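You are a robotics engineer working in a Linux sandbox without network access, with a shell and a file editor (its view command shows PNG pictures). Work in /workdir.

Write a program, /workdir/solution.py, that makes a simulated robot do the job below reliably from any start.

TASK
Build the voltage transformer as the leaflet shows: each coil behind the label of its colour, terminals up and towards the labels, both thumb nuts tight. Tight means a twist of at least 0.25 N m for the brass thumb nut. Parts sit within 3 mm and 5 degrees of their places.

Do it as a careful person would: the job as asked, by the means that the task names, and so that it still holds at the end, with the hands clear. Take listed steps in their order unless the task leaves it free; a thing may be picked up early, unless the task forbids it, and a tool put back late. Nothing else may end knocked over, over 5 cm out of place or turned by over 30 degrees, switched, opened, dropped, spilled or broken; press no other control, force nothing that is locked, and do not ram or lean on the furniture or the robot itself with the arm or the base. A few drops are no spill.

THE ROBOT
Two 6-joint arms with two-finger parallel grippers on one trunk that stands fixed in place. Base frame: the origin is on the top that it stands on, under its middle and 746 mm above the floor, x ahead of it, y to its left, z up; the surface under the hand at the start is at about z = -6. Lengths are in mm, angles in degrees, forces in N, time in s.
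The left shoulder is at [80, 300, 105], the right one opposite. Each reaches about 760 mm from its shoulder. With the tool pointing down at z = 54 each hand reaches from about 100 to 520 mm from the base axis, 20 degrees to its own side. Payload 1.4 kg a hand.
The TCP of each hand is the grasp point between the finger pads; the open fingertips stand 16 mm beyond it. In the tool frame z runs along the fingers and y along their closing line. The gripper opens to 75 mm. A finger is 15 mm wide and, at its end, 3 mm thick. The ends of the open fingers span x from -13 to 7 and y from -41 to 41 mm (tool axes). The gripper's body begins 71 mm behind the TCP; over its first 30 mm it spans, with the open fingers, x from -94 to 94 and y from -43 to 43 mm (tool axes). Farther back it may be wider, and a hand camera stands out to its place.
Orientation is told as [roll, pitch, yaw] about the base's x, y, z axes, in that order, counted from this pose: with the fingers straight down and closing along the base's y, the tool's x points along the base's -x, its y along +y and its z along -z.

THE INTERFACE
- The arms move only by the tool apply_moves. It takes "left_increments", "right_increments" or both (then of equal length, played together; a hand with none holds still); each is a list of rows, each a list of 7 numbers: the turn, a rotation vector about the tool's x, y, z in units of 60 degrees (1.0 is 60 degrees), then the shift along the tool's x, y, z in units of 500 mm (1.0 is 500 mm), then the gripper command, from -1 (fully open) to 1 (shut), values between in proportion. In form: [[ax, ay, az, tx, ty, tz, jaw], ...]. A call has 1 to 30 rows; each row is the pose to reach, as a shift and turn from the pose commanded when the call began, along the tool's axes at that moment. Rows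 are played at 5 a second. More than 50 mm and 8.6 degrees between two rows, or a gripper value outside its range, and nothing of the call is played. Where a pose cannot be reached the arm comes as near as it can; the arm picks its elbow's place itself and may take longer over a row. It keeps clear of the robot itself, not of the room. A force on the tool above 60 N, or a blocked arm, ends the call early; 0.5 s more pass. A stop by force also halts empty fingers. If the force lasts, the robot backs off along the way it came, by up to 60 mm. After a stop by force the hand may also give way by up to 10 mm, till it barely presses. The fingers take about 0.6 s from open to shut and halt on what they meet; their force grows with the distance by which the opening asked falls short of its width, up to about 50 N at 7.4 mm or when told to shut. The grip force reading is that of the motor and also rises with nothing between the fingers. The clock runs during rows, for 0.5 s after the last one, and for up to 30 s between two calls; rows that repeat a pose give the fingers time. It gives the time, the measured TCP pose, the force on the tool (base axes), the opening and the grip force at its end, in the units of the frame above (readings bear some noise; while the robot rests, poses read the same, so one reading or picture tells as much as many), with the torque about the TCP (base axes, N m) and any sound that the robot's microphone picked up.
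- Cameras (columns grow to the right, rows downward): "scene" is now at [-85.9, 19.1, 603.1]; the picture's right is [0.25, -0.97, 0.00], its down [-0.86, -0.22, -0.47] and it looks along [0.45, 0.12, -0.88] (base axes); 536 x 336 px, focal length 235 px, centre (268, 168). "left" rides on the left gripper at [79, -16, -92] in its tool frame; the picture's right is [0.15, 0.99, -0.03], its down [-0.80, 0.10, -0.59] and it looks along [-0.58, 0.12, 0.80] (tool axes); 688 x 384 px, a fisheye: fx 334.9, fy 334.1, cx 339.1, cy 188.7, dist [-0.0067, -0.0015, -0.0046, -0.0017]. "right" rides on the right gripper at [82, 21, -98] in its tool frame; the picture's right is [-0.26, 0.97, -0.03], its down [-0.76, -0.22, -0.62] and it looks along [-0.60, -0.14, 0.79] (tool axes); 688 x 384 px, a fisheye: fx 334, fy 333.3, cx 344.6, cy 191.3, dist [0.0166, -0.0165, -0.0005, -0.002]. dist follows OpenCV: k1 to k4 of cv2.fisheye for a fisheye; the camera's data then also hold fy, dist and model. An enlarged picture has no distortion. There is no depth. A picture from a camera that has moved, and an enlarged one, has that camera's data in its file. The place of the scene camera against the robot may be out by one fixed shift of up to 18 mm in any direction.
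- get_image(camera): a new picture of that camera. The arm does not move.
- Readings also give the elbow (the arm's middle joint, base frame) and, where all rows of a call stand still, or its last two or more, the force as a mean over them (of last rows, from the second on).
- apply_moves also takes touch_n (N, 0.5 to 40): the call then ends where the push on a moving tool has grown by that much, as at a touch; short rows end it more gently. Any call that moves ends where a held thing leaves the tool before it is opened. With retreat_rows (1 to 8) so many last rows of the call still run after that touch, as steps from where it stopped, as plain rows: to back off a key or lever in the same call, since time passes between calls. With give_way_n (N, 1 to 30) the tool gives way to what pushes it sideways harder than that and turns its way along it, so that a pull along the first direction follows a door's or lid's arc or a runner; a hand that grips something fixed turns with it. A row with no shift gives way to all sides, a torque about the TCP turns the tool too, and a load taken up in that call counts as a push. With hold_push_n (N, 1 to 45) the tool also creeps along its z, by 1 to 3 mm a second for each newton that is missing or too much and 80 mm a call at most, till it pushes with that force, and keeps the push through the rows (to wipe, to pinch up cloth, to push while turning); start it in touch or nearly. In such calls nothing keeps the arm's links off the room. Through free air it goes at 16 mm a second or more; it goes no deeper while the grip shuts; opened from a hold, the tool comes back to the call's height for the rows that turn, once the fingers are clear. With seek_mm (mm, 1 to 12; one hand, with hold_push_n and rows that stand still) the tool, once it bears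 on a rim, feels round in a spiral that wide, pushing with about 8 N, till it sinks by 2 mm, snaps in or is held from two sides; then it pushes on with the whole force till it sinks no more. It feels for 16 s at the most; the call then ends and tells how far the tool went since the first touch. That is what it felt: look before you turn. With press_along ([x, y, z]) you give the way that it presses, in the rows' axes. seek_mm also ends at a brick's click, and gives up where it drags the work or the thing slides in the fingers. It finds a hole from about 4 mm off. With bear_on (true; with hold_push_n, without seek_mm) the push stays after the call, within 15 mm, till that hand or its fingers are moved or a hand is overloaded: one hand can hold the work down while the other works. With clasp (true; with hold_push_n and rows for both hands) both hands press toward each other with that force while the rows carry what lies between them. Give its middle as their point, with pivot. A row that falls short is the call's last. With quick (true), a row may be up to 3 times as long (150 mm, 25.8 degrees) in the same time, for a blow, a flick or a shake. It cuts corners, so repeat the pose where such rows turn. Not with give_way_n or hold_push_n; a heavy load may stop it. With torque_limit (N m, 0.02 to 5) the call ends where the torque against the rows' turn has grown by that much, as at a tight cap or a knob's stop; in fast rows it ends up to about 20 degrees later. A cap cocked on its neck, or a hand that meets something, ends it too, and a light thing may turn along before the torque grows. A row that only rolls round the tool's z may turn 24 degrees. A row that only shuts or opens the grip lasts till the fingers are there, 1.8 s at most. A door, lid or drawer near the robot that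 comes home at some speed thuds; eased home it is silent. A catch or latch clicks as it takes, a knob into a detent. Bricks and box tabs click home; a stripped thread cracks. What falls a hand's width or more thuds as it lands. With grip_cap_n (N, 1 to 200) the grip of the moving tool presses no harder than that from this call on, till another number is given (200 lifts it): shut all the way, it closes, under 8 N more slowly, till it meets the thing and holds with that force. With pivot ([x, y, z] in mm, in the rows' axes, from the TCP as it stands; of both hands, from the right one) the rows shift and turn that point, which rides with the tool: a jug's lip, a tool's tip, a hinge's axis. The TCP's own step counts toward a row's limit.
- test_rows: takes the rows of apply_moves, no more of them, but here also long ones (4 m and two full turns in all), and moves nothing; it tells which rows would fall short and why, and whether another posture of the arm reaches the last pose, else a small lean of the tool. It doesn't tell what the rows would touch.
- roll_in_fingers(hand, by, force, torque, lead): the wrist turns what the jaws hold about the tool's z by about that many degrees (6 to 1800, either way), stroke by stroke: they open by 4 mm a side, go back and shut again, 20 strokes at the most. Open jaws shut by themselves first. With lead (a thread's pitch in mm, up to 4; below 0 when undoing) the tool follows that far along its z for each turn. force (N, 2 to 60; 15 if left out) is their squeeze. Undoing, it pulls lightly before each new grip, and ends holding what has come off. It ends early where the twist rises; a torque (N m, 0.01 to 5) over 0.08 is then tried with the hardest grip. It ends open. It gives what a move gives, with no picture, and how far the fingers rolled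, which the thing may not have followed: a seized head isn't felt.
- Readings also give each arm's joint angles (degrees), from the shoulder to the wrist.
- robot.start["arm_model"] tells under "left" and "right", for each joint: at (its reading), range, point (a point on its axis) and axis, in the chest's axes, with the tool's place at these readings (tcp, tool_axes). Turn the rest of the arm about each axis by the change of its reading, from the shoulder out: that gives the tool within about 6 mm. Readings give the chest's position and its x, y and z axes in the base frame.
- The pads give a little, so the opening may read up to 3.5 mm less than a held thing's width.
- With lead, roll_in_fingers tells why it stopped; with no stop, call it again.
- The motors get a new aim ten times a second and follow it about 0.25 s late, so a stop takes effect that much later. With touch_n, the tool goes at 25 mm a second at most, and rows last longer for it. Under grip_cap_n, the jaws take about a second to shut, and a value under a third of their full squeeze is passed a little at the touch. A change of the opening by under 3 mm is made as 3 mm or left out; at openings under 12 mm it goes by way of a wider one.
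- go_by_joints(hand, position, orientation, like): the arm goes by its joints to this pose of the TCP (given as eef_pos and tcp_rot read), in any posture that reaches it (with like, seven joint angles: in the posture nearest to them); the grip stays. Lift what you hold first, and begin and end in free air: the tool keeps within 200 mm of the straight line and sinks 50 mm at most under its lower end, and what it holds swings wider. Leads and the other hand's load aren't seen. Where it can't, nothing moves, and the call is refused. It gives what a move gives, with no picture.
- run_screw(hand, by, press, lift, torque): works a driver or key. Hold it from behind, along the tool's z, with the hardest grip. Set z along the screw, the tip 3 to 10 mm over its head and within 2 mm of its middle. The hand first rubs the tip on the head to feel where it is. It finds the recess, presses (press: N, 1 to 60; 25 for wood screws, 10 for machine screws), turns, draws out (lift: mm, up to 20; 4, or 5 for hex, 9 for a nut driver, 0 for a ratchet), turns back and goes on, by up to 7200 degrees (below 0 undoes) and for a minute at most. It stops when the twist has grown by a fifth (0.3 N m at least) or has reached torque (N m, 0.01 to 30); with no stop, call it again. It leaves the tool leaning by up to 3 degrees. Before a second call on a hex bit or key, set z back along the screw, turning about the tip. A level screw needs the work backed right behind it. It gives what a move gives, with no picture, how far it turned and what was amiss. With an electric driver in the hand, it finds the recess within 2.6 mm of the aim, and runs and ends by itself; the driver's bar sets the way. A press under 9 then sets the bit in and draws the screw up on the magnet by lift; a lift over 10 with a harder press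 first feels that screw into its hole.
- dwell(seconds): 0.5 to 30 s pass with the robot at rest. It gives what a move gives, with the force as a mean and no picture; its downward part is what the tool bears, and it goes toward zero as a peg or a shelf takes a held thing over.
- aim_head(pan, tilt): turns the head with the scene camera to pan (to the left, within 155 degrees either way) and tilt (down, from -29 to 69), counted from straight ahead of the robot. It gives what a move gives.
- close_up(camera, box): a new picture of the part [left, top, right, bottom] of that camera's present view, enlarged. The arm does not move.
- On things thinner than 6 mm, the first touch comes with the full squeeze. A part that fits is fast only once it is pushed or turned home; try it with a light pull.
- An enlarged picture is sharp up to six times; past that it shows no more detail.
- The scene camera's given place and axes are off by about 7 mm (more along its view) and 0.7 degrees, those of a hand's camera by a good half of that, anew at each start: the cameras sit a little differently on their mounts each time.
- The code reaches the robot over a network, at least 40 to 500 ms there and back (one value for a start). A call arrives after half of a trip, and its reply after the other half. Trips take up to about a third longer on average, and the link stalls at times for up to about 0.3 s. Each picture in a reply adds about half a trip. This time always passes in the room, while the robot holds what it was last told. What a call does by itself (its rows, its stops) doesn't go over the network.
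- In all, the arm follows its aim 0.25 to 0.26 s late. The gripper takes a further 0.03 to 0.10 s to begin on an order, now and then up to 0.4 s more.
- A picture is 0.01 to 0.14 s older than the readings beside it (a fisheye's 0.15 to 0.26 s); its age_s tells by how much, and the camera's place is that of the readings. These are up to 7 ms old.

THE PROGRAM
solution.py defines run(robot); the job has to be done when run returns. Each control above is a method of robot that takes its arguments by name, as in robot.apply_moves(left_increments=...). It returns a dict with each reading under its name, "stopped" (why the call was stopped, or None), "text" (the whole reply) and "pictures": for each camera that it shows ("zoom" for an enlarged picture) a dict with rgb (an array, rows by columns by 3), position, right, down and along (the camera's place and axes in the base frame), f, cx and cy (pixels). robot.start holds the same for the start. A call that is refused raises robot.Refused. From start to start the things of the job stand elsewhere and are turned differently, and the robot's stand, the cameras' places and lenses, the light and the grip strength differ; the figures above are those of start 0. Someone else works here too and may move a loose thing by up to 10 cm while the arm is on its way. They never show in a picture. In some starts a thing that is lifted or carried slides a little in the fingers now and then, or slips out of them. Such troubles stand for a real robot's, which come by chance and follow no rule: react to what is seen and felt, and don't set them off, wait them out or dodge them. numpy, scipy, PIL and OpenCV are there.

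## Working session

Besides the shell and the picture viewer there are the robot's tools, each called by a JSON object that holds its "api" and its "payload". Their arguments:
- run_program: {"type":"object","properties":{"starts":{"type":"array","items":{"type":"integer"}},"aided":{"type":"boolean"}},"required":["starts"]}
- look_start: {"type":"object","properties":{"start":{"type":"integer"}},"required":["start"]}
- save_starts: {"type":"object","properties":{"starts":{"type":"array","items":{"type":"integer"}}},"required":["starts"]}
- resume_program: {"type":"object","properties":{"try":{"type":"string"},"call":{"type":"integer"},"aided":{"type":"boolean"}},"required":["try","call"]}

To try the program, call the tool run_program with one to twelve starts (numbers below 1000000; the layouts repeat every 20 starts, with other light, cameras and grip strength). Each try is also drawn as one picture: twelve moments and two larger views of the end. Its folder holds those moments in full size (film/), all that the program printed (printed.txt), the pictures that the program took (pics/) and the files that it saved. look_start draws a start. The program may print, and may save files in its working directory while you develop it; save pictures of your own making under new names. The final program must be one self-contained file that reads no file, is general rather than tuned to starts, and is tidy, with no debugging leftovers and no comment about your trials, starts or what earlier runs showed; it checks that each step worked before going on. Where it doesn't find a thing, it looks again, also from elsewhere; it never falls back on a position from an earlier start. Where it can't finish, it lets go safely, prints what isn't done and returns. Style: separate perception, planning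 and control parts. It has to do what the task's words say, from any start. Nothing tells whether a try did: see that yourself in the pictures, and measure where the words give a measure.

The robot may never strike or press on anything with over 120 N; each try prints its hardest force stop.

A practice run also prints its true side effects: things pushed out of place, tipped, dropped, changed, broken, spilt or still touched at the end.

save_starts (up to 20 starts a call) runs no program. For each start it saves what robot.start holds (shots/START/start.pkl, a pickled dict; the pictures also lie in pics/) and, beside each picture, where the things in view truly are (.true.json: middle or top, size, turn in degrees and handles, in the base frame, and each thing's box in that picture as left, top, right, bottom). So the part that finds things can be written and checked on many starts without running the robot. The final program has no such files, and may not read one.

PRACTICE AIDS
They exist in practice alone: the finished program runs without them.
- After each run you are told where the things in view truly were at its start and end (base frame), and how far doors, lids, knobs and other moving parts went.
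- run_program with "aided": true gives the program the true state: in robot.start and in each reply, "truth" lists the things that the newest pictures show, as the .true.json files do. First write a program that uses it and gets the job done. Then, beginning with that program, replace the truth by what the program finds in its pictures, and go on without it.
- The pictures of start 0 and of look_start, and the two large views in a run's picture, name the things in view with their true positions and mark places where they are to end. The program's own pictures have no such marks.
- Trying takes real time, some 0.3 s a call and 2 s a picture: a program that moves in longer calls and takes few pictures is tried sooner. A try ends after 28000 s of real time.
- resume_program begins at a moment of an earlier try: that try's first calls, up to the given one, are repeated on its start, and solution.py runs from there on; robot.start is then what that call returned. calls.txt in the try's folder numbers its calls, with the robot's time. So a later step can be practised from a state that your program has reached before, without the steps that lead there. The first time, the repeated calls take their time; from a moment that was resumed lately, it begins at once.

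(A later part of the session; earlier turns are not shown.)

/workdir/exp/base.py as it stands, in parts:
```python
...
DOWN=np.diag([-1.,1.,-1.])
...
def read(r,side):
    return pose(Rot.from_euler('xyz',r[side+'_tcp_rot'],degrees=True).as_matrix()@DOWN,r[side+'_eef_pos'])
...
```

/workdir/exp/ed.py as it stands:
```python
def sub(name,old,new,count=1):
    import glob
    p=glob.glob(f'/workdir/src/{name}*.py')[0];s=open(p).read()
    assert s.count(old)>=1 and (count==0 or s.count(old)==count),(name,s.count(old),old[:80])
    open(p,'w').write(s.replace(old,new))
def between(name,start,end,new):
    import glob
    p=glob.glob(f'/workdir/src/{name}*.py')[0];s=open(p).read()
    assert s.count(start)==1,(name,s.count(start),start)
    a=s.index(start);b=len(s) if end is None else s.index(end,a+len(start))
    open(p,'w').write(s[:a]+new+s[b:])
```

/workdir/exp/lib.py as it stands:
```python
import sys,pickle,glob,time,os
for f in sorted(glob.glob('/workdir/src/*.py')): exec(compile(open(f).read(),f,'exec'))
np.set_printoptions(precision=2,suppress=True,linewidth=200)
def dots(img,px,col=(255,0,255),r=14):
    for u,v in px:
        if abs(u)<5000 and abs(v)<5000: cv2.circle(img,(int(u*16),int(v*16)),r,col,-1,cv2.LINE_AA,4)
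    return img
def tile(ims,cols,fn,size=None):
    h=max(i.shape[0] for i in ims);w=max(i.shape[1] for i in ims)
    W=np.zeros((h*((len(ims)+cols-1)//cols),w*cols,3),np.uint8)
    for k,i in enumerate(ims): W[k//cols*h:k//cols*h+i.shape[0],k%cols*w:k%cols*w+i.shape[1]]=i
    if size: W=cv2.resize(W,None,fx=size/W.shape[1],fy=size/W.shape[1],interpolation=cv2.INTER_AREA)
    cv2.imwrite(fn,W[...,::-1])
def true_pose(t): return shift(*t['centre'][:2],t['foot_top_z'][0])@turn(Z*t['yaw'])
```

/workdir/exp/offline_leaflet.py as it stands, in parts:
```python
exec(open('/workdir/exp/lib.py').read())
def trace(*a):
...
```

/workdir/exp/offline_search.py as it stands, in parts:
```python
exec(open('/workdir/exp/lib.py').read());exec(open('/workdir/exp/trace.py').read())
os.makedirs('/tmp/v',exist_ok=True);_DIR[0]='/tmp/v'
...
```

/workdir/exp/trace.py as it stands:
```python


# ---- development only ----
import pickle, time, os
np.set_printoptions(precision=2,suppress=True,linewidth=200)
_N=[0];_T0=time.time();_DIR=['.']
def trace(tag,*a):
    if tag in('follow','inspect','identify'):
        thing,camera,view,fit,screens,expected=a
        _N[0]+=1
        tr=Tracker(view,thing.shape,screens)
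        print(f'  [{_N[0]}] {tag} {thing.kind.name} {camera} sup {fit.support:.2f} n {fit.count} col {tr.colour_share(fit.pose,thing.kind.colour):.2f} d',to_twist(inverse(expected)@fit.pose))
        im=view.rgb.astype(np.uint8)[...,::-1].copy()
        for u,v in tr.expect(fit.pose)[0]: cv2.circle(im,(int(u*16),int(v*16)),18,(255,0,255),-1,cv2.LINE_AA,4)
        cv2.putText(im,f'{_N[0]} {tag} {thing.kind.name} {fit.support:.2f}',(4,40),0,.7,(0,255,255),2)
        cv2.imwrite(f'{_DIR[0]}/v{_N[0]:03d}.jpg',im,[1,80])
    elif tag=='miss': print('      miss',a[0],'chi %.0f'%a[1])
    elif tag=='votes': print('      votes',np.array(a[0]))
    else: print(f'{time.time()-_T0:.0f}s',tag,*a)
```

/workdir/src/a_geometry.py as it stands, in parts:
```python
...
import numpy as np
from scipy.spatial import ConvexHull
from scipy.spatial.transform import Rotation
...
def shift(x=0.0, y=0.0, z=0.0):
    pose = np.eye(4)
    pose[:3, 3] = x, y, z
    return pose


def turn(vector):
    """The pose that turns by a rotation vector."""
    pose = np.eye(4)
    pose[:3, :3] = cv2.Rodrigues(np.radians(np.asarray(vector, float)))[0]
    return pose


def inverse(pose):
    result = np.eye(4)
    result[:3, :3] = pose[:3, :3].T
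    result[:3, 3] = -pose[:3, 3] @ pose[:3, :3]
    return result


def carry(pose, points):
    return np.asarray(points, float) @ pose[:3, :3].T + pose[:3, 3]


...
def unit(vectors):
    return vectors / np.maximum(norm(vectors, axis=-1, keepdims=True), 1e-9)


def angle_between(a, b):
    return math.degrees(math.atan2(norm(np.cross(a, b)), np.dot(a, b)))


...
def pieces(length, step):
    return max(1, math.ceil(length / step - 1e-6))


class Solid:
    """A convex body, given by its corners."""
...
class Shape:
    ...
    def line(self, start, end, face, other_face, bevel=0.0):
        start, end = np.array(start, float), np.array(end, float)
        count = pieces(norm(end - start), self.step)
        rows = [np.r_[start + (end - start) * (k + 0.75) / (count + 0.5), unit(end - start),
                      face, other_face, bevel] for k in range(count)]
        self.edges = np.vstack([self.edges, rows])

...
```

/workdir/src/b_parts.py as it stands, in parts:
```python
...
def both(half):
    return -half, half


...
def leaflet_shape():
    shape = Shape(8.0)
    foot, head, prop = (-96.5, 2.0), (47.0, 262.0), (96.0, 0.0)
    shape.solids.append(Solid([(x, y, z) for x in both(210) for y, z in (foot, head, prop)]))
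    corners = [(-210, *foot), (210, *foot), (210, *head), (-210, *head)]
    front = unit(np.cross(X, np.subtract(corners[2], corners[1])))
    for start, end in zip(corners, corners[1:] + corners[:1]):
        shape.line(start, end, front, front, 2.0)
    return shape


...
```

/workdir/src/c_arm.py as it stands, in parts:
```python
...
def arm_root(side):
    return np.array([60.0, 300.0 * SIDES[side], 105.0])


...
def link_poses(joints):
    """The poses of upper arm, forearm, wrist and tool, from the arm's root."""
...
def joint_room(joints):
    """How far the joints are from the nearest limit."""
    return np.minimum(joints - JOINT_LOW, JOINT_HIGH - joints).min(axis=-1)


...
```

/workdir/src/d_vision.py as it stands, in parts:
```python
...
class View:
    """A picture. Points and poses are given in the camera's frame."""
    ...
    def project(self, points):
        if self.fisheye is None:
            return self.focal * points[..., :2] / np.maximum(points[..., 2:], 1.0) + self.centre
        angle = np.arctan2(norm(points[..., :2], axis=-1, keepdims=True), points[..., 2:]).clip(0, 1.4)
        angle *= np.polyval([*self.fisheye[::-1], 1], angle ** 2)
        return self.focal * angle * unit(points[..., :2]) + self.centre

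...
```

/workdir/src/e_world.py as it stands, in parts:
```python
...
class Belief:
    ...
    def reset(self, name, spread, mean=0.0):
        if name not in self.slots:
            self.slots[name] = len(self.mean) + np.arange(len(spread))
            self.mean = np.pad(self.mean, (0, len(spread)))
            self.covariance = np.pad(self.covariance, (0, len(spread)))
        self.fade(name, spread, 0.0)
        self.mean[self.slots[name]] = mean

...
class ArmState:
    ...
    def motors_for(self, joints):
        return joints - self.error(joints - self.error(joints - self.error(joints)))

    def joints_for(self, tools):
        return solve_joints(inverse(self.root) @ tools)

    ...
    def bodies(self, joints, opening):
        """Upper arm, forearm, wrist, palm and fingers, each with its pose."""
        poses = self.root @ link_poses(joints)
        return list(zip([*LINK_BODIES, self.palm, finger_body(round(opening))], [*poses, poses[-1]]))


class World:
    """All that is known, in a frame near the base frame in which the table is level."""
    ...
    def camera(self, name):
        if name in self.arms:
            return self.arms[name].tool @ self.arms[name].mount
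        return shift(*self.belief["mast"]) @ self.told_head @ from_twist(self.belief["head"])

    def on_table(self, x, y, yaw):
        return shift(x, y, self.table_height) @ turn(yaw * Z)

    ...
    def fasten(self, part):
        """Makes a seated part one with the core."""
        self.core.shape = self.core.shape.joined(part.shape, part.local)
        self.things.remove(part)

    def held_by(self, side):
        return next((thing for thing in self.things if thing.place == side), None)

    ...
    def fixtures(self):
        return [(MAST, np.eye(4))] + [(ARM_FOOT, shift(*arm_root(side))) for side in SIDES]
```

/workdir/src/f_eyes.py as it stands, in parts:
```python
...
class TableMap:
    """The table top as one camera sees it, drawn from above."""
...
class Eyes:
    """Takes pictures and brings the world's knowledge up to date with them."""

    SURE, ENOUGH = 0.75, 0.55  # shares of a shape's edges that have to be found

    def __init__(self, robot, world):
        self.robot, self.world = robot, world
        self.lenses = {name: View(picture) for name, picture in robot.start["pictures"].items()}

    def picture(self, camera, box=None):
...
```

```bash
cd /workdir && cat > src/g_plan.py <<'EOF'


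# ======================================================================================
# Planning: clear paths, grips and the way of a part to its seat
# ======================================================================================

LEVERS = np.radians([450, 450, 380, 240, 180, 110])  # mm that the hand goes for a degree of each joint
FOLDED = np.array([0.0, -32.0, 7.0, -15.0, 0.0, 0.0])
HOVER = STUD_TOP + 12  # height on the core at which a part is brought over the studs
APPROACH_SLACK, RELEASE_SLACK = 18.0, 9.0  # how much wider than a part the fingers open


def other(side):
    return "right" if side == "left" else "left"


class Clearance:
    """What one arm has to keep clear of, with the other arm where it is or else folded."""

    def __init__(self, world, side, but=None, folded=False):
        self.world, self.arm = world, world.arms[side]
        twin = world.arms[other(side)]
        self.obstacles = [(body, pose, 3.0) for body, pose in world.fixtures()]
        self.obstacles += [(body, pose, 10.0) for body, pose in
                           twin.bodies(FOLDED if folded else twin.joints, twin.opening)]
        self.obstacles += [(thing.shape.body, world.pose(thing), 8.0 if thing.kind is LEAFLET else 0.0)
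                           for thing in world.things if thing.place not in (None, side) and thing is not but]
        self.middles = np.array([carry(pose, body.middle) for body, pose, _ in self.obstacles])
        self.radii = np.array([body.radius + extra for body, _, extra in self.obstacles])

    def body_gap(self, body, pose, far):
        near = norm(self.middles - carry(pose, body.middle), axis=1) < self.radii + body.radius + far
        for obstacle, where, extra in itertools.compress(self.obstacles, near):
            if body is not LINK_BODIES[0] or obstacle is not ARM_FOOT:
                far = body.gap(pose, obstacle, where, far + extra) - extra
        return far

    def gap(self, joints, opening, far, in_transit=False):
        """The arm's distance from all else; the fingers may be at the table, except in transit."""
        upper, *bodies = self.arm.bodies(joints, opening)
        load = self.world.held_by(self.arm.side)
        if in_transit and load:
            bodies.append((load.shape.body, bodies[-1][1] @ load.local))
        for body, pose in bodies[:None if in_transit else 3]:
            far = min(far, (body.points @ pose[2, :3]).min() + pose[2, 3] - self.world.table_height)
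        for body, pose in bodies[2:]:
            far = body.gap(pose, *upper, far)
        for body, pose in [*bodies[::-1], upper]:
            far = self.body_gap(body, pose, far)
        return far

    def overhang(self, joints):
        """How far the hand reaches out past the table, where walls may be."""
        tool = self.arm.root @ link_poses(joints)[-1]
        return max(0.0, self.world.overhang(carry(tool, self.arm.palm.points[::8])).max())


def plan_path(world, side, goal, opening, margin=22.0):
    """Joint postures that lead the arm to the goal in straight, clear legs, or None."""
    clearance, start = Clearance(world, side), world.arms[side].joints
    end_gaps = [(end, clearance.gap(end, opening, margin + 2, True)) for end in (start, goal)]
    overhang = 20 + max(map(clearance.overhang, (start, goal)))

    def spare(joints):
        if clearance.overhang(joints) > overhang:
            return -1.0
        needed = min(margin, *(gap - 1.5 + 0.12 * norm((joints - end) * LEVERS) for end, gap in end_gaps))
        return clearance.gap(joints, opening, margin + 25, True) - needed

    def is_clear(a, b):
        length, gone = norm((b - a) * LEVERS), 6.0
        while gone < length:
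            room = spare(a + (b - a) * gone / length)
            if room < 0:
                return False
            gone += 10 + room
        return True

    if is_clear(start, goal):
        return [goal]
    random = np.random.default_rng(0)
    for count, scatter in ((40, 0.5), (120, 1.0)):
        shares = np.clip(random.uniform(-0.3, 1.3, (count, 1)) + random.normal(0, 0.2, (count, 6)), 0, 1)
        vias = start + (goal - start) * shares + scatter * random.normal(
            (0, -16, -8, -4, 0, 0), (10, 14, 16, 12, 8, 8), (count, 6))
        vias = np.clip(vias, JOINT_LOW + 6, JOINT_HIGH - 6)
        nodes = np.array([start, goal, *(via for via in vias if spare(via) >= 0)])
        lengths = norm((nodes[:, None] - nodes) * LEVERS, axis=2) ** 1.15 + 1
        checked = set()
        while len(checked) < 8 * count:
            onward = dijkstra(lengths, indices=1, return_predecessors=True)[1]
            if onward[0] < 0:
                break
            route = [0]
            while route[-1] != 1:
                leg = route[-1], onward[route[-1]]
                if leg not in checked and not is_clear(*nodes[list(leg)]):
                    lengths[leg] = lengths[leg[::-1]] = np.inf
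                checked.add(leg)
                if lengths[leg] == np.inf:
                    break
                route.append(leg[1])
            else:
                return list(nodes[route[1:]])
    return None


@dataclass(frozen=True, eq=False)
class Grip:
    pose: np.ndarray  # of the tool, in the part's frame
    width: float
    cost: float = 0.0


@functools.lru_cache(maxsize=None)
def grips_of(kind):
    """The ways to hold a part: fingers flat on two sides, leaning about their closing line."""
    size = kind.shape.body.high - kind.shape.body.low
    top = min(size[2], COIL_HEIGHT)
    spots = np.mgrid[-30:8:0.5, -14:17:0.5].reshape(2, -1).T
    sides = ConvexHull(PAD).equations
    pad = np.insert(spots[(spots @ sides[:, :2].T + sides[:, 2] <= 0.2).all(axis=1)], 1, 0, axis=1)
    grips = []
    for yaw, tilt, aside in itertools.product(range(0, 360 // kind.symmetry, 90), range(-48, 67, 6),
                                              (-15, 0, 15) if kind is COLLAR else (0,)):
        width = size[0 if yaw % 180 else 1]
        lean = turn(-tilt * Y) @ DOWN
        points = carry(lean, pad)
        height = max(1.5, top - 22) - points[:, 2].min()
        middle = points[points[:, 2] + height < top, 0].mean()
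        if width < FULL_OPENING - 12:
            grips.append(Grip(turn(yaw * Z) @ shift(aside - middle, 0, height) @ lean, width,
                              (tilt / 50) ** 2 + abs(aside) / 30))
    return grips


def backed_off(tools, distance=48.0):
    """The tool poses drawn back, halfway between straight up and along the fingers."""
    tools = np.array(tools)
    tools[..., :3, 3] += distance * unit(Z - tools[..., :3, 2])
    return tools


def room_at(arm, tools):
    """How many degrees the arm's joints have to spare at the tool poses."""
    return joint_room(arm.motors_for(arm.joints_for(tools)))


def free_spots(world, part, count=24):
    """Places on the table, well apart, where the part can be set down."""
    spots = np.mgrid[80:560:20, -420:421:20, 0:1].reshape(3, -1).T + (0, 0, world.table_height + 5)
    gaps = np.minimum(-world.overhang(spots), 130)
    for body, pose in world.fixtures() + [(thing.shape.body, world.pose(thing)) for thing in world.things
                                          if thing.place == "table" and thing is not part]:
        local = carry(inverse(pose), spots)
        gaps = np.minimum(gaps, norm((local - np.clip(local, body.low, body.high))[:, :2], axis=1))
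    merit = np.where(gaps > part.shape.body.radius + 20, gaps - 0.1 * np.abs(spots[:, 1]), -np.inf)
    chosen = []
    while len(chosen) < count and merit.max() > -np.inf:
        chosen.append(spots[merit.argmax(), :2])
        merit[norm(spots[:, :2] - chosen[-1], axis=1) < 65] = -np.inf
    return chosen


@dataclass
class Hold:
    """An arm holding a part at one pose."""
    side: str
    grip: Grip
    pose: np.ndarray
    is_seat: bool
    short_by: float  # how far above a seat the fingers have to let go


class Router:
    """Finds how a part gets to its seat, set down and taken anew on the way where need be."""

    REGRIP_COST = 5.0

    def __init__(self, world, part, seat):
        self.world, self.part = world, part
        self.clearances = {side: Clearance(world, side, part, folded=True) for side in SIDES}
        self.hands = [(side, grip) for side in SIDES for grip in grips_of(part.kind)]
        if part.place in SIDES:
            self.hands.append((part.place, Grip(inverse(part.local), world.arms[part.place].opening + 2)))
        self.rise = HOVER - seat[2, 3]
        self.ways = np.array([turn(yaw * Z) for yaw in np.arange(0, 360, 360 / part.kind.symmetry)])
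        self.stations, self.short_by = [], {}
        self.costs = np.zeros((0, len(self.hands), len(self.ways)))
        self.add_stations([world.pose(world.core) @ seat], is_seat=True)
        self.add_stations([world.pose(part)])
        if part.place in SIDES:
            self.costs[1] = np.inf

    def add_stations(self, poses, is_seat=False):
        """Rates each hand, grip and way round at these poses of the part by the joints' room."""
        costs = np.zeros((len(poses), *self.costs.shape[1:]))
        for index, (side, grip) in enumerate(self.hands):
            tools = np.array(poses)[:, None] @ self.ways @ grip.pose
            clear = shift(z=self.rise) @ tools if is_seat else backed_off(tools)
            room = room_at(self.world.arms[side], np.array([tools, clear])).min(axis=0)
            costs[:, index] = np.where(room > 1.5, grip.cost / 2 + 4 * np.exp(-room.clip(0) / 5), np.inf)
        self.stations += poses
        self.costs = np.concatenate([self.costs, costs])

    def check(self, station, hand, way):
        """Adds what obstacles cost to one rating."""
        side, grip = self.hands[hand]
        clearance = self.clearances[side]
        tool = self.stations[station] @ self.ways[way] @ grip.pose
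        if station:
            tools, heights, slack = [tool, backed_off(tool, 24), backed_off(tool)], [0] * 3, APPROACH_SLACK
        else:
            heights = np.linspace(self.rise, 0, pieces(self.rise, 10) + 1)
            tools, slack = [shift(z=max(height, 4)) @ tool for height in heights], RELEASE_SLACK
        gap, short_by, cost = 20.0, np.inf, clearance.overhang(clearance.arm.joints_for(tool)) / 40
        for pose, height in zip(tools, heights):
            here = clearance.gap(clearance.arm.joints_for(pose), grip.width + slack, gap)
            if not station and here < 8 and short_by <= SLIDES.get(self.part.kind, 0):
                break
            gap, short_by = here, height
            if gap < 2:
                cost = np.inf
                break
        self.short_by[station, hand, way] = short_by
        self.costs[station, hand, way] += cost + short_by / 15 + 4 * math.exp(-max(gap, 0) / 5)

    def cheapest(self):
        """The best route by the present ratings, as (station, hand, way) in order."""
        best = self.costs.min(axis=2)
        holding, links = best[0], []
        for _ in range(3):
            lying = best[1:] + holding
            via = best[1:] + lying.min(axis=1, keepdims=True) + self.REGRIP_COST
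            links.append((np.where(via.min(axis=0) < holding, 1 + via.argmin(axis=0), 0), lying.argmin(axis=1)))
            holding = np.minimum(holding, via.min(axis=0))
        hand = len(self.hands) - 1 if self.part.place in SIDES else np.argmin(best[1] + holding)
        route = [] if self.part.place in SIDES else [(1, hand)]
        for next_station, next_hand in reversed(links):
            station = next_station[hand]
            if station:
                route += [(station, hand), (station, next_hand[station - 1])]
                hand = route[-1][1]
        return [(*stop, self.costs[stop].argmin()) for stop in route + [(0, hand)]]

    def route(self):
        """The holds from where the part is to its seat, or None."""
        while True:
            route = self.cheapest()
            cost = sum(self.costs[stop] for stop in route)
            unchecked = [stop for stop in route if stop not in self.short_by]
            if cost > self.REGRIP_COST and len(self.stations) == 2:
                self.add_stations([self.world.on_table(*spot, yaw) for spot in free_spots(self.world, self.part)
                                   for yaw in range(0, 360 // self.part.kind.symmetry, 30)])
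            elif cost == np.inf:
                return None
            elif not unchecked:
                trace("route", self.part.kind.name, round(cost, 1), len(self.short_by), [(self.hands[h][0], self.stations[s][:2, 3].round(), round(angle_between(self.hands[h][1].pose[:3, 0], Z) - 90), round(self.costs[s, h, w], 1), round(self.short_by[s, h, w])) for s, h, w in route])
                return [Hold(*self.hands[hand], self.stations[station] @ self.ways[way], station == 0,
                             self.short_by[station, hand, way]) for station, hand, way in route]
            else:
                self.check(*min(unchecked))
EOF
python3 - <<'EOF'
exec(open('/workdir/exp/ed.py').read())
sub('a_','from scipy.spatial import ConvexHull','from scipy.sparse.csgraph import dijkstra\nfrom scipy.spatial import ConvexHull')
sub('g_','''

def other(''','''SLIDES = {COLLAR: 54.0, RED_COIL: 20.0, BLUE_COIL: 20.0}  # how far a part may slide home by itself


def other(''')
EOF
sed -i 's/^np.set_printoptions(precision=2,suppress=True,linewidth=200)/np.set_printoptions(precision=2,suppress=True,linewidth=200,legacy="1.25")/' exp/trace.py exp/lib.py
cat > exp/fakeworld.py <<'EOF'
exec(open('/workdir/exp/lib.py').read());exec(open('/workdir/exp/trace.py').read())
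import json
def fake_world(s):
    w=World(pickle.load(open(f'/workdir/shots/{s}/start.pkl','rb')))
    st=pickle.load(open(f'/workdir/shots/{s}/start.pkl','rb'))
    TableMap(w,'scene',[View(st['pictures']['scene'])])
    T=json.load(open(f'/workdir/shots/{s}/pics/000_scene.true.json'))['things']
    w.belief.reset('table',[1.],T[0]['foot_top_z'][0])
    for t in T:
        th=next(x for x in w.things if x.kind.name in t['name'] and not x.place);w.put(th,'table',true_pose(t))
    w.things=[t for t in w.things if t.place]
    return w
STEPS0=[(COLLAR,-1,38.9),(COLLAR,1,38.9),(RED_COIL,-1,47.9),(BLUE_COIL,1,47.9),(YOKE,0,102),(BAR,0,128),(NUT,-1,137),(NUT,1,137)]
EOF
cat > exp/offline_route.py <<'EOF'
exec(open('/workdir/exp/fakeworld.py').read())
def trace(tag,name,cost,n,r): o.append('%s %.1f'%(name[:3]+name[-2:],cost)+''.join(' %s%d'%(a[0][0].upper(),a[2]) for a in r[::2])+(' drop%d'%r[-1][4] if r[-1][4] else ''))
for s in sys.argv[1:]:
    w=fake_world(s);o=[];t=time.time()
    for side in SIDES:
        if plan_path(w,side,FOLDED,75) is None: o.append('NOFOLD'+side)
        w.arms[side].motors=FOLDED
    o.append('gap %d %d'%tuple(Clearance(w,s).gap(FOLDED,75,99,True) for s in SIDES))
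    for kind,x,z in STEPS0:
        p=next((p for p in w.things if p.kind is kind),None)
        if p is None: continue
        seat=shift(35*x,0,z);r=Router(w,p,seat).route()
        if r is None: o.append('NONE '+kind.name)
        w.put(p,'core',w.pose(w.core)@seat);w.fasten(p)
    print(s,'%.0fs'%(time.time()-t),' | '.join(o),flush=True)
EOF
export OMP_NUM_THREADS=1; python3 exp/offline_route.py 0 1 2 3 4 5 6 7 8 9 > /tmp/o1.txt 2>&1 & python3 exp/offline_route.py 10 11 12 13 14 15 16 18 19 > /tmp/o2.txt 2>&1; wait; cat /tmp/o1.txt /tmp/o2.txt
```

```text
0 4s gap 60 47 | colar 2.5 L24 drop28 | colar 2.2 L36 drop19 | redil 1.3 R24 | bluil 0.9 L12 L24 | yokke 1.0 L18 | claar 2.3 L12 | thuut 1.6 L24 | thuut 1.6 L18
1 4s gap 61 43 | colar 3.5 R30 drop19 | colar 2.1 L42 drop9 | redil 3.7 L18 R30 | bluil 0.9 L42 | yokke 2.1 L24 | claar 2.8 R30 | thuut 2.0 L36 | thuut 1.7 R24
2 3s gap 54 62 | colar 2.8 R24 drop28 | colar 3.8 R36 drop38 | redil 2.1 R18 | bluil 3.3 R18 | yokke 1.3 R-6 R18 | claar 1.6 R24 | thuut 2.5 R18 | thuut 2.2 R42
3 4s gap 58 56 | colar 2.7 R42 drop9 | colar 2.7 R36 drop19 | redil 1.1 R18 R30 | bluil 2.3 R36 | yokke 2.5 R30 | claar 3.2 R18 | thuut 1.7 R24 | thuut 1.7 R24
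4 3s gap 49 67 | colar 2.0 R42 drop9 | colar 4.0 L18 drop38 | redil 1.2 L30 | bluil 4.5 R18 L18 drop19 | yokke 1.9 R42 | claar 3.0 R-6 R42 | thuut 1.8 L30 | thuut 1.8 L24
5 3s gap 64 64 | colar 2.6 R-30 drop9 | colar 2.4 R36 drop19 | redil 1.4 R24 R30 | bluil 1.1 R30 | yokke 1.2 R30 | claar 1.9 R30 | thuut 1.6 R24 | NONE thumb nut
6 6s gap 67 66 | colar 2.4 R36 drop9 | colar 2.3 R36 drop19 | redil 2.2 L-30 | bluil 1.1 L30 | yokke 1.4 L30 | claar 2.1 R-24 | thuut 1.7 L24 | thuut 1.7 R24
7 5s gap 55 56 | colar 2.6 R30 drop19 | colar 2.6 R24 drop28 | redil 0.6 L24 | bluil 0.9 L12 R30 | yokke 1.1 L24 | claar 1.6 R24 | thuut 1.6 L24 | thuut 1.7 R24
8 4s gap 57 56 | colar 2.1 R42 drop9 | colar 2.3 R36 drop19 | redil 1.1 R12 R30 | bluil 1.2 R42 | yokke 3.5 R12 | claar 2.3 R42 | thuut 2.1 R24 | thuut 1.7 R30
9 4s gap 55 59 | colar 2.7 R30 drop19 | colar 2.3 R36 drop19 | redil 0.8 R24 | bluil 0.9 R30 | yokke 3.9 R-12 | claar 5.0 R48 | thuut 1.6 R24 | thuut 1.8 R24
10 3s gap 58 62 | colar 2.3 R42 drop9 | colar 3.1 R18 drop28 | redil 1.5 R24 R36 | bluil 0.8 R30 | yokke 1.3 R24 | claar 1.8 R24 | thuut 1.7 R24 | thuut 2.4 R42
11 5s gap 62 68 | colar 1.9 L-24 drop9 | colar 2.3 L36 drop19 | redil 1.1 L18 | bluil 0.8 R6 R30 | yokke 1.5 L18 | claar 3.5 R12 | thuut 1.6 L24 | thuut 1.6 R24
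12 5s NOFOLDright | gap 68 22 | NONE collar | NONE collar | redil 1.6 R12 L54 | NONE blue coil | NONE yoke | NONE clamp bar | NONE thumb nut | NONE thumb nut
13 4s gap 62 58 | colar 1.9 L42 drop9 | colar 2.0 R42 drop9 | redil 0.8 L30 | bluil 0.9 R6 R30 | NONE yoke | claar 1.7 R24 | thuut 1.7 L24 | thuut 1.6 L24
14 4s gap 60 63 | colar 3.2 L30 drop19 | colar 2.0 R42 drop9 | redil 0.8 L30 | bluil 3.3 L24 drop19 | yokke 2.1 R42 | claar 4.2 L42 | thuut 1.7 L30 | thuut 1.7 R30
15 2s gap 68 36 | colar 3.4 L48 drop9 | colar 2.3 L36 drop19 | redil 1.4 L36 R36 | bluil 2.2 L36 | yokke 1.6 L30 | claar 2.9 L-18 | thuut 3.8 L48 | thuut 1.7 L24
16 5s NOFOLDleft | gap 15 62 | colar 1.8 L-30 drop9 | colar 2.3 L36 drop19 | redil 4.0 L54 L24 | bluil 1.9 L24 | yokke 1.7 L24 | claar 2.1 R12 L24 | thuut 2.6 L24 | NONE thumb nut
18 4s gap 61 59 | colar 2.5 L-18 drop9 | colar 2.2 L42 drop9 | redil 3.2 L36 | bluil 1.1 L24 | yokke 1.0 L18 | claar 1.9 L24 | thuut 1.6 L24 | thuut 1.7 L18
19 3s gap 59 67 | colar 3.3 L12 drop28 | colar 2.0 R42 drop9 | redil 1.5 L18 | bluil 5.1 L12 drop19 | yokke 1.9 L6 R42 | claar 2.1 R42 | thuut 1.7 L18
```

```bash
cd /workdir && cat > /tmp/b.py <<'EOF'
exec(open('/workdir/exp/fakeworld.py').read())
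for mv in (0,20,42,80):
  w=fake_world(12);P=w.pose(w.core);d=unit((arm_root('left')-P[:3,3])*(1,1,0));w.put(w.core,'table',shift(*d*mv)@P)
  print('moved',mv)
  for kind,x,z in [STEPS0[i] for i in(1,0,3,2,4,5,7,6)]:
    p=next((p for p in w.things if p.kind is kind),None)
    seat=shift(35*x,0,z);R=Router(w,p,seat)
    n=[np.isfinite(R.costs[s]).sum() for s in(0,1)]
    for idx in np.argwhere(np.isfinite(R.costs[:1])): R.check(*idx)
    b=sorted((round(R.costs[0,h,k],1),R.hands[h][0][0],round(angle_between(R.hands[h][1].pose[:3, 0], Z) - 90),round(R.short_by[0,h,k])) for h,k in np.argwhere(np.isfinite(R.costs[0])))
    print('  ',kind.name,x,n,len(b),b[:3])
    w.put(p,'core',w.pose(w.core)@seat);w.fasten(p)
for s,side in((12,'right'),(16,'left'),(0,'right'),(15,'right'),(13,'right')):
    w=fake_world(s);c=Clearance(w,side);q=w.arms[side].joints
    print(s,q,[round(c.gap(q+(FOLDED-q)*k/10,75,60,True)) for k in range(11)],[round(c.gap(FOLDED+[b,0,0,0,0,0],75,99,True)) for b in (-40,-20,0,20,40)])
EOF
python3 /tmp/b.py
```

```text
moved 0
   collar 1 [5, 20] 1 [(6.6, 'l', 66, 47)]
   collar -1 [17, 220] 17 [(1.7, 'l', 48, 9), (1.7, 'l', 54, 9), (1.8, 'l', 48, 9)]
   blue coil 1 [1, 29] 0 []
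   red coil -1 [4, 67] 4 [(0.7, 'l', 54, 0), (0.8, 'l', 60, 0), (1.0, 'l', 66, 0)]
   yoke 0 [3, 6] 3 [(1.9, 'l', 60, 0), (2.1, 'l', 54, 0), (2.2, 'l', 66, 0)]
   clamp bar 0 [3, 23] 3 [(2.0, 'l', 60, 0), (2.2, 'l', 54, 0), (2.2, 'l', 66, 0)]
   thumb nut 1 [10, 7] 10 [(2.2, 'l', 66, 0), (2.2, 'l', 66, 0), (2.2, 'r', 66, 0)]
   thumb nut -1 [37, 513] 37 [(1.9, 'l', 54, 0), (1.9, 'l', 54, 0), (1.9, 'l', 54, 0)]
moved 20
   collar 1 [7, 20] 1 [(6.6, 'l', 66, 47)]
   collar -1 [22, 220] 22 [(1.6, 'l', 48, 9), (1.7, 'l', 54, 9), (1.8, 'l', 48, 9)]
   blue coil 1 [2, 29] 0 []
   red coil -1 [5, 67] 5 [(0.7, 'l', 48, 0), (0.7, 'l', 54, 0), (0.8, 'l', 60, 0)]
   yoke 0 [3, 6] 3 [(1.5, 'l', 54, 0), (1.8, 'l', 60, 0), (2.2, 'l', 66, 0)]
   clamp bar 0 [4, 23] 4 [(2.0, 'l', 54, 0), (2.0, 'l', 60, 0), (2.2, 'l', 66, 0)]
   thumb nut 1 [18, 7] 18 [(2.1, 'l', 60, 0), (2.1, 'l', 60, 0), (2.2, 'l', 66, 0)]
   thumb nut -1 [46, 513] 46 [(1.9, 'l', 48, 0), (1.9, 'l', 48, 0), (1.9, 'l', 48, 0)]
moved 42
   collar 1 [11, 20] 2 [(3.8, 'r', 66, 19), (6.6, 'l', 66, 47)]
   collar -1 [26, 220] 26 [(1.6, 'l', 42, 9), (1.6, 'l', 48, 9), (1.7, 'l', 54, 9)]
   blue coil 1 [2, 29] 0 []
   red coil -1 [7, 67] 7 [(0.6, 'l', 48, 0), (0.7, 'l', 54, 0), (0.8, 'l', 60, 0)]
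   yoke 0 [4, 6] 4 [(1.4, 'l', 48, 0), (1.5, 'l', 54, 0), (1.8, 'l', 60, 0)]
   clamp bar 0 [4, 23] 4 [(1.8, 'l', 48, 0), (2.0, 'l', 54, 0), (2.0, 'l', 60, 0)]
   thumb nut 1 [25, 7] 25 [(2.0, 'l', 54, 0), (2.0, 'l', 60, 0), (2.1, 'l', 54, 0)]
   thumb nut -1 [57, 513] 57 [(1.7, 'l', 42, 0), (1.8, 'l', 42, 0), (1.9, 'l', 42, 0)]
moved 80
   collar 1 [17, 20] 6 [(2.3, 'r', 60, 9), (2.6, 'r', 66, 19), (2.9, 'r', 66, 19)]
   collar -1 [34, 220] 34 [(1.5, 'l', 42, 9), (1.6, 'l', 48, 9), (1.7, 'l', 36, 9)]
   blue coil 1 [5, 29] 2 [(1.6, 'r', 66, 0), (3.5, 'l', 48, 19)]
   red coil -1 [9, 67] 9 [(0.5, 'l', 42, 0), (0.6, 'l', 36, 0), (0.6, 'l', 48, 0)]
   yoke 0 [5, 6] 5 [(1.3, 'l', 42, 0), (1.3, 'l', 48, 0), (1.5, 'l', 54, 0)]
   clamp bar 0 [5, 23] 5 [(1.7, 'l', 42, 0), (1.8, 'l', 48, 0), (2.0, 'l', 54, 0)]
   thumb nut 1 [39, 7] 39 [(1.8, 'l', 48, 0), (1.9, 'l', 48, 0), (1.9, 'l', 54, 0)]
   thumb nut -1 [78, 513] 78 [(1.6, 'l', 36, 0), (1.7, 'l', 36, 0), (1.7, 'l', 42, 0)]
12 [  0.22  25.78 -16.7   -8.13   0.48  -0.75] [12, 17, 21, 26, 33, 40, 37, 33, 28, 25, 22] [13, 14, 22, 13, 30]
16 [ -0.29  25.73 -16.46  -8.42  -0.47   0.66] [3, 8, 12, 17, 22, 28, 25, 23, 20, 18, 16] [20, 6, 16, 11, 6]
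0 [  0.22  -1.56  17.99 -44.14  -0.54  -0.83] [-34, -32, -26, -22, -20, -18, -7, 6, 20, 34, 48] [58, 58, 48, 50, 58]
15 [  0.32   4.85   9.51 -13.52   0.38  -0.85] [-17, -14, -11, -8, -4, -1, 3, 8, 15, 27, 37] [60, 60, 37, 42, 50]
13 [  0.29   4.8    9.58 -13.55   0.48  -0.68] [11, 21, 32, 44, 57, 60, 60, 60, 60, 60, 60] [59, 59, 59, 59, 59]
```

```bash
cd /workdir && cat > /tmp/b.py <<'EOF'
exec(open('/workdir/exp/fakeworld.py').read())
ims=[]
for s,c in((15,'right'),(9,'left'),(20,'right'),(14,'right')):
    st=pickle.load(open(f'shots/{s}/start.pkl','rb'));w=fake_world(s);v=View(st['pictures'][c])
    ims.append(dots(st['pictures'][c]['rgb'].copy(),v.project(carry(inverse(w.camera(c))@w.pose(w.things[0]),LEAFLET.shape.body.points))))
tile(ims,2,'/tmp/m.png',1200)
EOF
python3 /tmp/b.py
```

```text
(no output)
```

View /tmp/m.png

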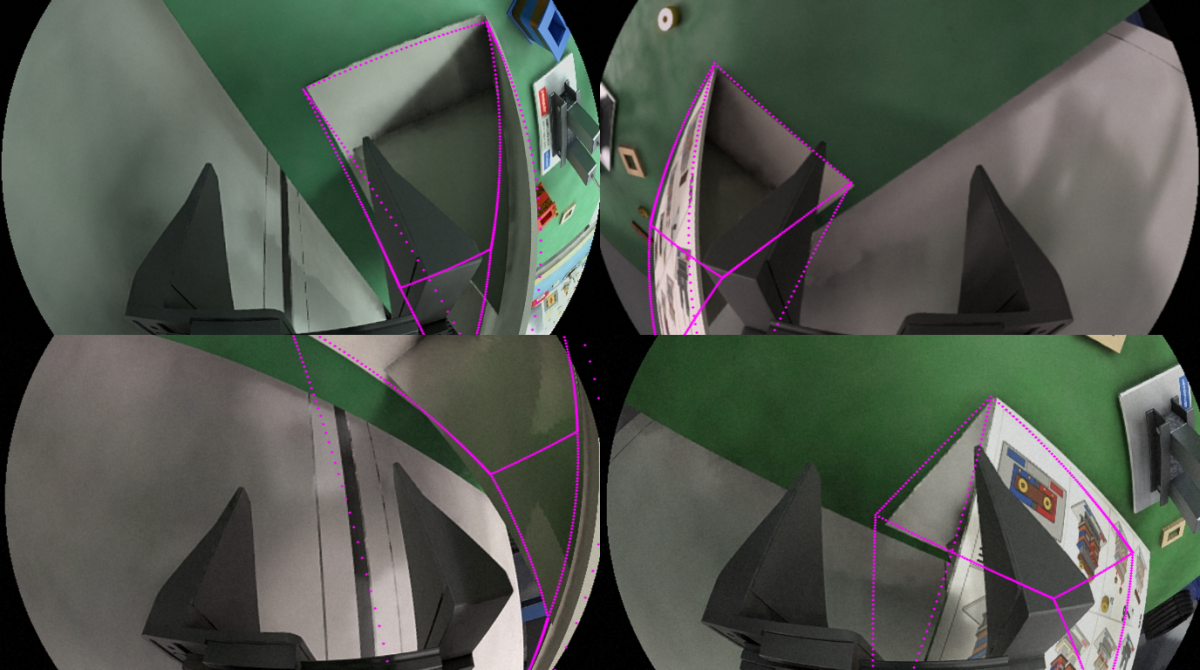

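```bash
cd /workdir && python3 - <<'EOF'
exec(open('/workdir/exp/ed.py').read())
between('b_','    foot, head, prop =','    corners = [(-210','''    foot, head = (-96.5, 2.0), (47.0, 262.0)
    shape.solids += [Solid([(x, y + back, z) for x in both(210) for y, z in (foot, head) for back in (0, 7)]),
                     Solid([(x, y, z) for x in both(140) for y, z in (foot, head, (96, 0))]),
                     Solid.box(both(210), both(96), (0, 4))]
''')
sub('g_','RED_COIL: 20.0, BLUE_COIL: 20.0','RED_COIL: 44.0, BLUE_COIL: 44.0')
sub('g_','pieces(self.rise, 10)','pieces(self.rise, 6)')
EOF
cat > /tmp/b.py <<'EOF'
exec(open('/workdir/exp/fakeworld.py').read())
for s,side in((12,'right'),(16,'left'),(0,'right'),(15,'right'),(13,'right'),(14,'right'),(9,'left')):
  for F in (FOLDED,np.array([0,-25,-12,-8,0,0.])):
    w=fake_world(s);c=Clearance(w,side);q=w.arms[side].joints
    print(s,[round(c.gap(q+(F-q)*k/10,75,60,True)) for k in range(11)],[round(c.gap(F+[b,0,0,0,0,0],75,99,True)) for b in (-40,-20,0,20,40)],[round(c.body_gap(b,p,99)) for b,p in w.arms[side].bodies(F,75)],link_poses(F)[-1][:3,3],plan_path(w,side,F,75))
EOF
python3 /tmp/b.py
```

```text
12 [12, 17, 21, 26, 33, 40, 37, 32, 27, 24, 21] [7, 12, 21, 13, 30] [21, 99, 85, 58, 57] [197.55   0.   169.44] None
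12 [12, 17, 20, 24, 30, 36, 40, 37, 32, 28, 24] [15, 25, 24, 15, 31] [24, 99, 99, 84, 80] [206.79   0.   233.6 ] None
16 [3, 8, 12, 17, 22, 28, 25, 23, 20, 17, 14] [20, 6, 14, 11, 6] [14, 99, 90, 52, 55] [197.55   0.   169.44] None
16 [3, 7, 10, 15, 20, 25, 27, 25, 23, 20, 17] [21, 7, 17, 16, 7] [17, 99, 99, 89, 80] [206.79   0.   233.6 ] None
0 [-11, -13, -20, -19, -14, -10, -7, 6, 20, 34, 48] [58, 58, 48, 50, 58] [99, 99, 99, 99, 48] [197.55   0.   169.44] [array([ -6.08,  -3.73,  23.62, -42.32,   1.73, -15.92]), array([-19.33, -25.37,   7.38, -12.68,  -1.95,   0.17]), array([  0., -32.,   7., -15.,   0.,   0.])]
0 [-11, -12, -21, -14, -13, -11, -4, 15, 34, 53, 60] [69, 69, 69, 69, 69] [99, 99, 99, 99, 72] [206.79   0.   233.6 ] None
15 [0, -4, -8, -11, -10, -3, -1, 9, 17, 27, 37] [60, 59, 37, 42, 50] [99, 99, 99, 84, 37] [197.55   0.   169.44] None
15 [0, -6, -9, -11, -4, 1, 2, 7, 26, 47, 60] [66, 66, 66, 66, 66] [99, 99, 99, 99, 68] [206.79   0.   233.6 ] None
13 [11, 21, 32, 44, 57, 60, 60, 60, 60, 60, 60] [59, 59, 59, 59, 59] [81, 99, 99, 99, 99] [197.55   0.   169.44] [array([  0., -32.,   7., -15.,   0.,   0.])]
13 [11, 19, 31, 43, 56, 60, 60, 60, 60, 60, 60] [66, 66, 66, 66, 66] [78, 99, 99, 99, 99] [206.79   0.   233.6 ] [array([  0., -25., -12.,  -8.,   0.,   0.])]
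14 [1, 8, 18, 28, 40, 53, 60, 60, 60, 60, 60] [64, 64, 64, 64, 64] [66, 99, 99, 99, 99] [197.55   0.   169.44] [array([  0., -32.,   7., -15.,   0.,   0.])]
14 [1, 8, 17, 27, 46, 60, 60, 60, 60, 60, 60] [70, 70, 68, 71, 70] [68, 99, 99, 99, 99] [206.79   0.   233.6 ] [array([  0., -25., -12.,  -8.,   0.,   0.])]
9 [11, 6, 3, 6, 19, 31, 45, 58, 60, 60, 60] [56, 56, 56, 56, 56] [99, 99, 99, 99, 99] [197.55   0.   169.44] [array([  9.37, -11.44,  11.92, -12.8 ,  -0.97,   4.6 ]), array([  3.83, -26.  ,  11.65,  -9.3 ,  -2.16,   0.43]), array([  0., -32.,   7., -15.,   0.,   0.])]
9 [11, 3, -1, 8, 25, 41, 55, 60, 60, 60, 60] [65, 65, 65, 65, 65] [99, 99, 99, 99, 99] [206.79   0.   233.6 ] [array([ 17.01, -10.33,  15.59,  -8.6 ,  -4.9 , -15.39]), array([  7.89, -21.99,   2.41, -11.72,   0.74,  -9.56]), array([  0., -25., -12.,  -8.,   0.,   0.])]
```

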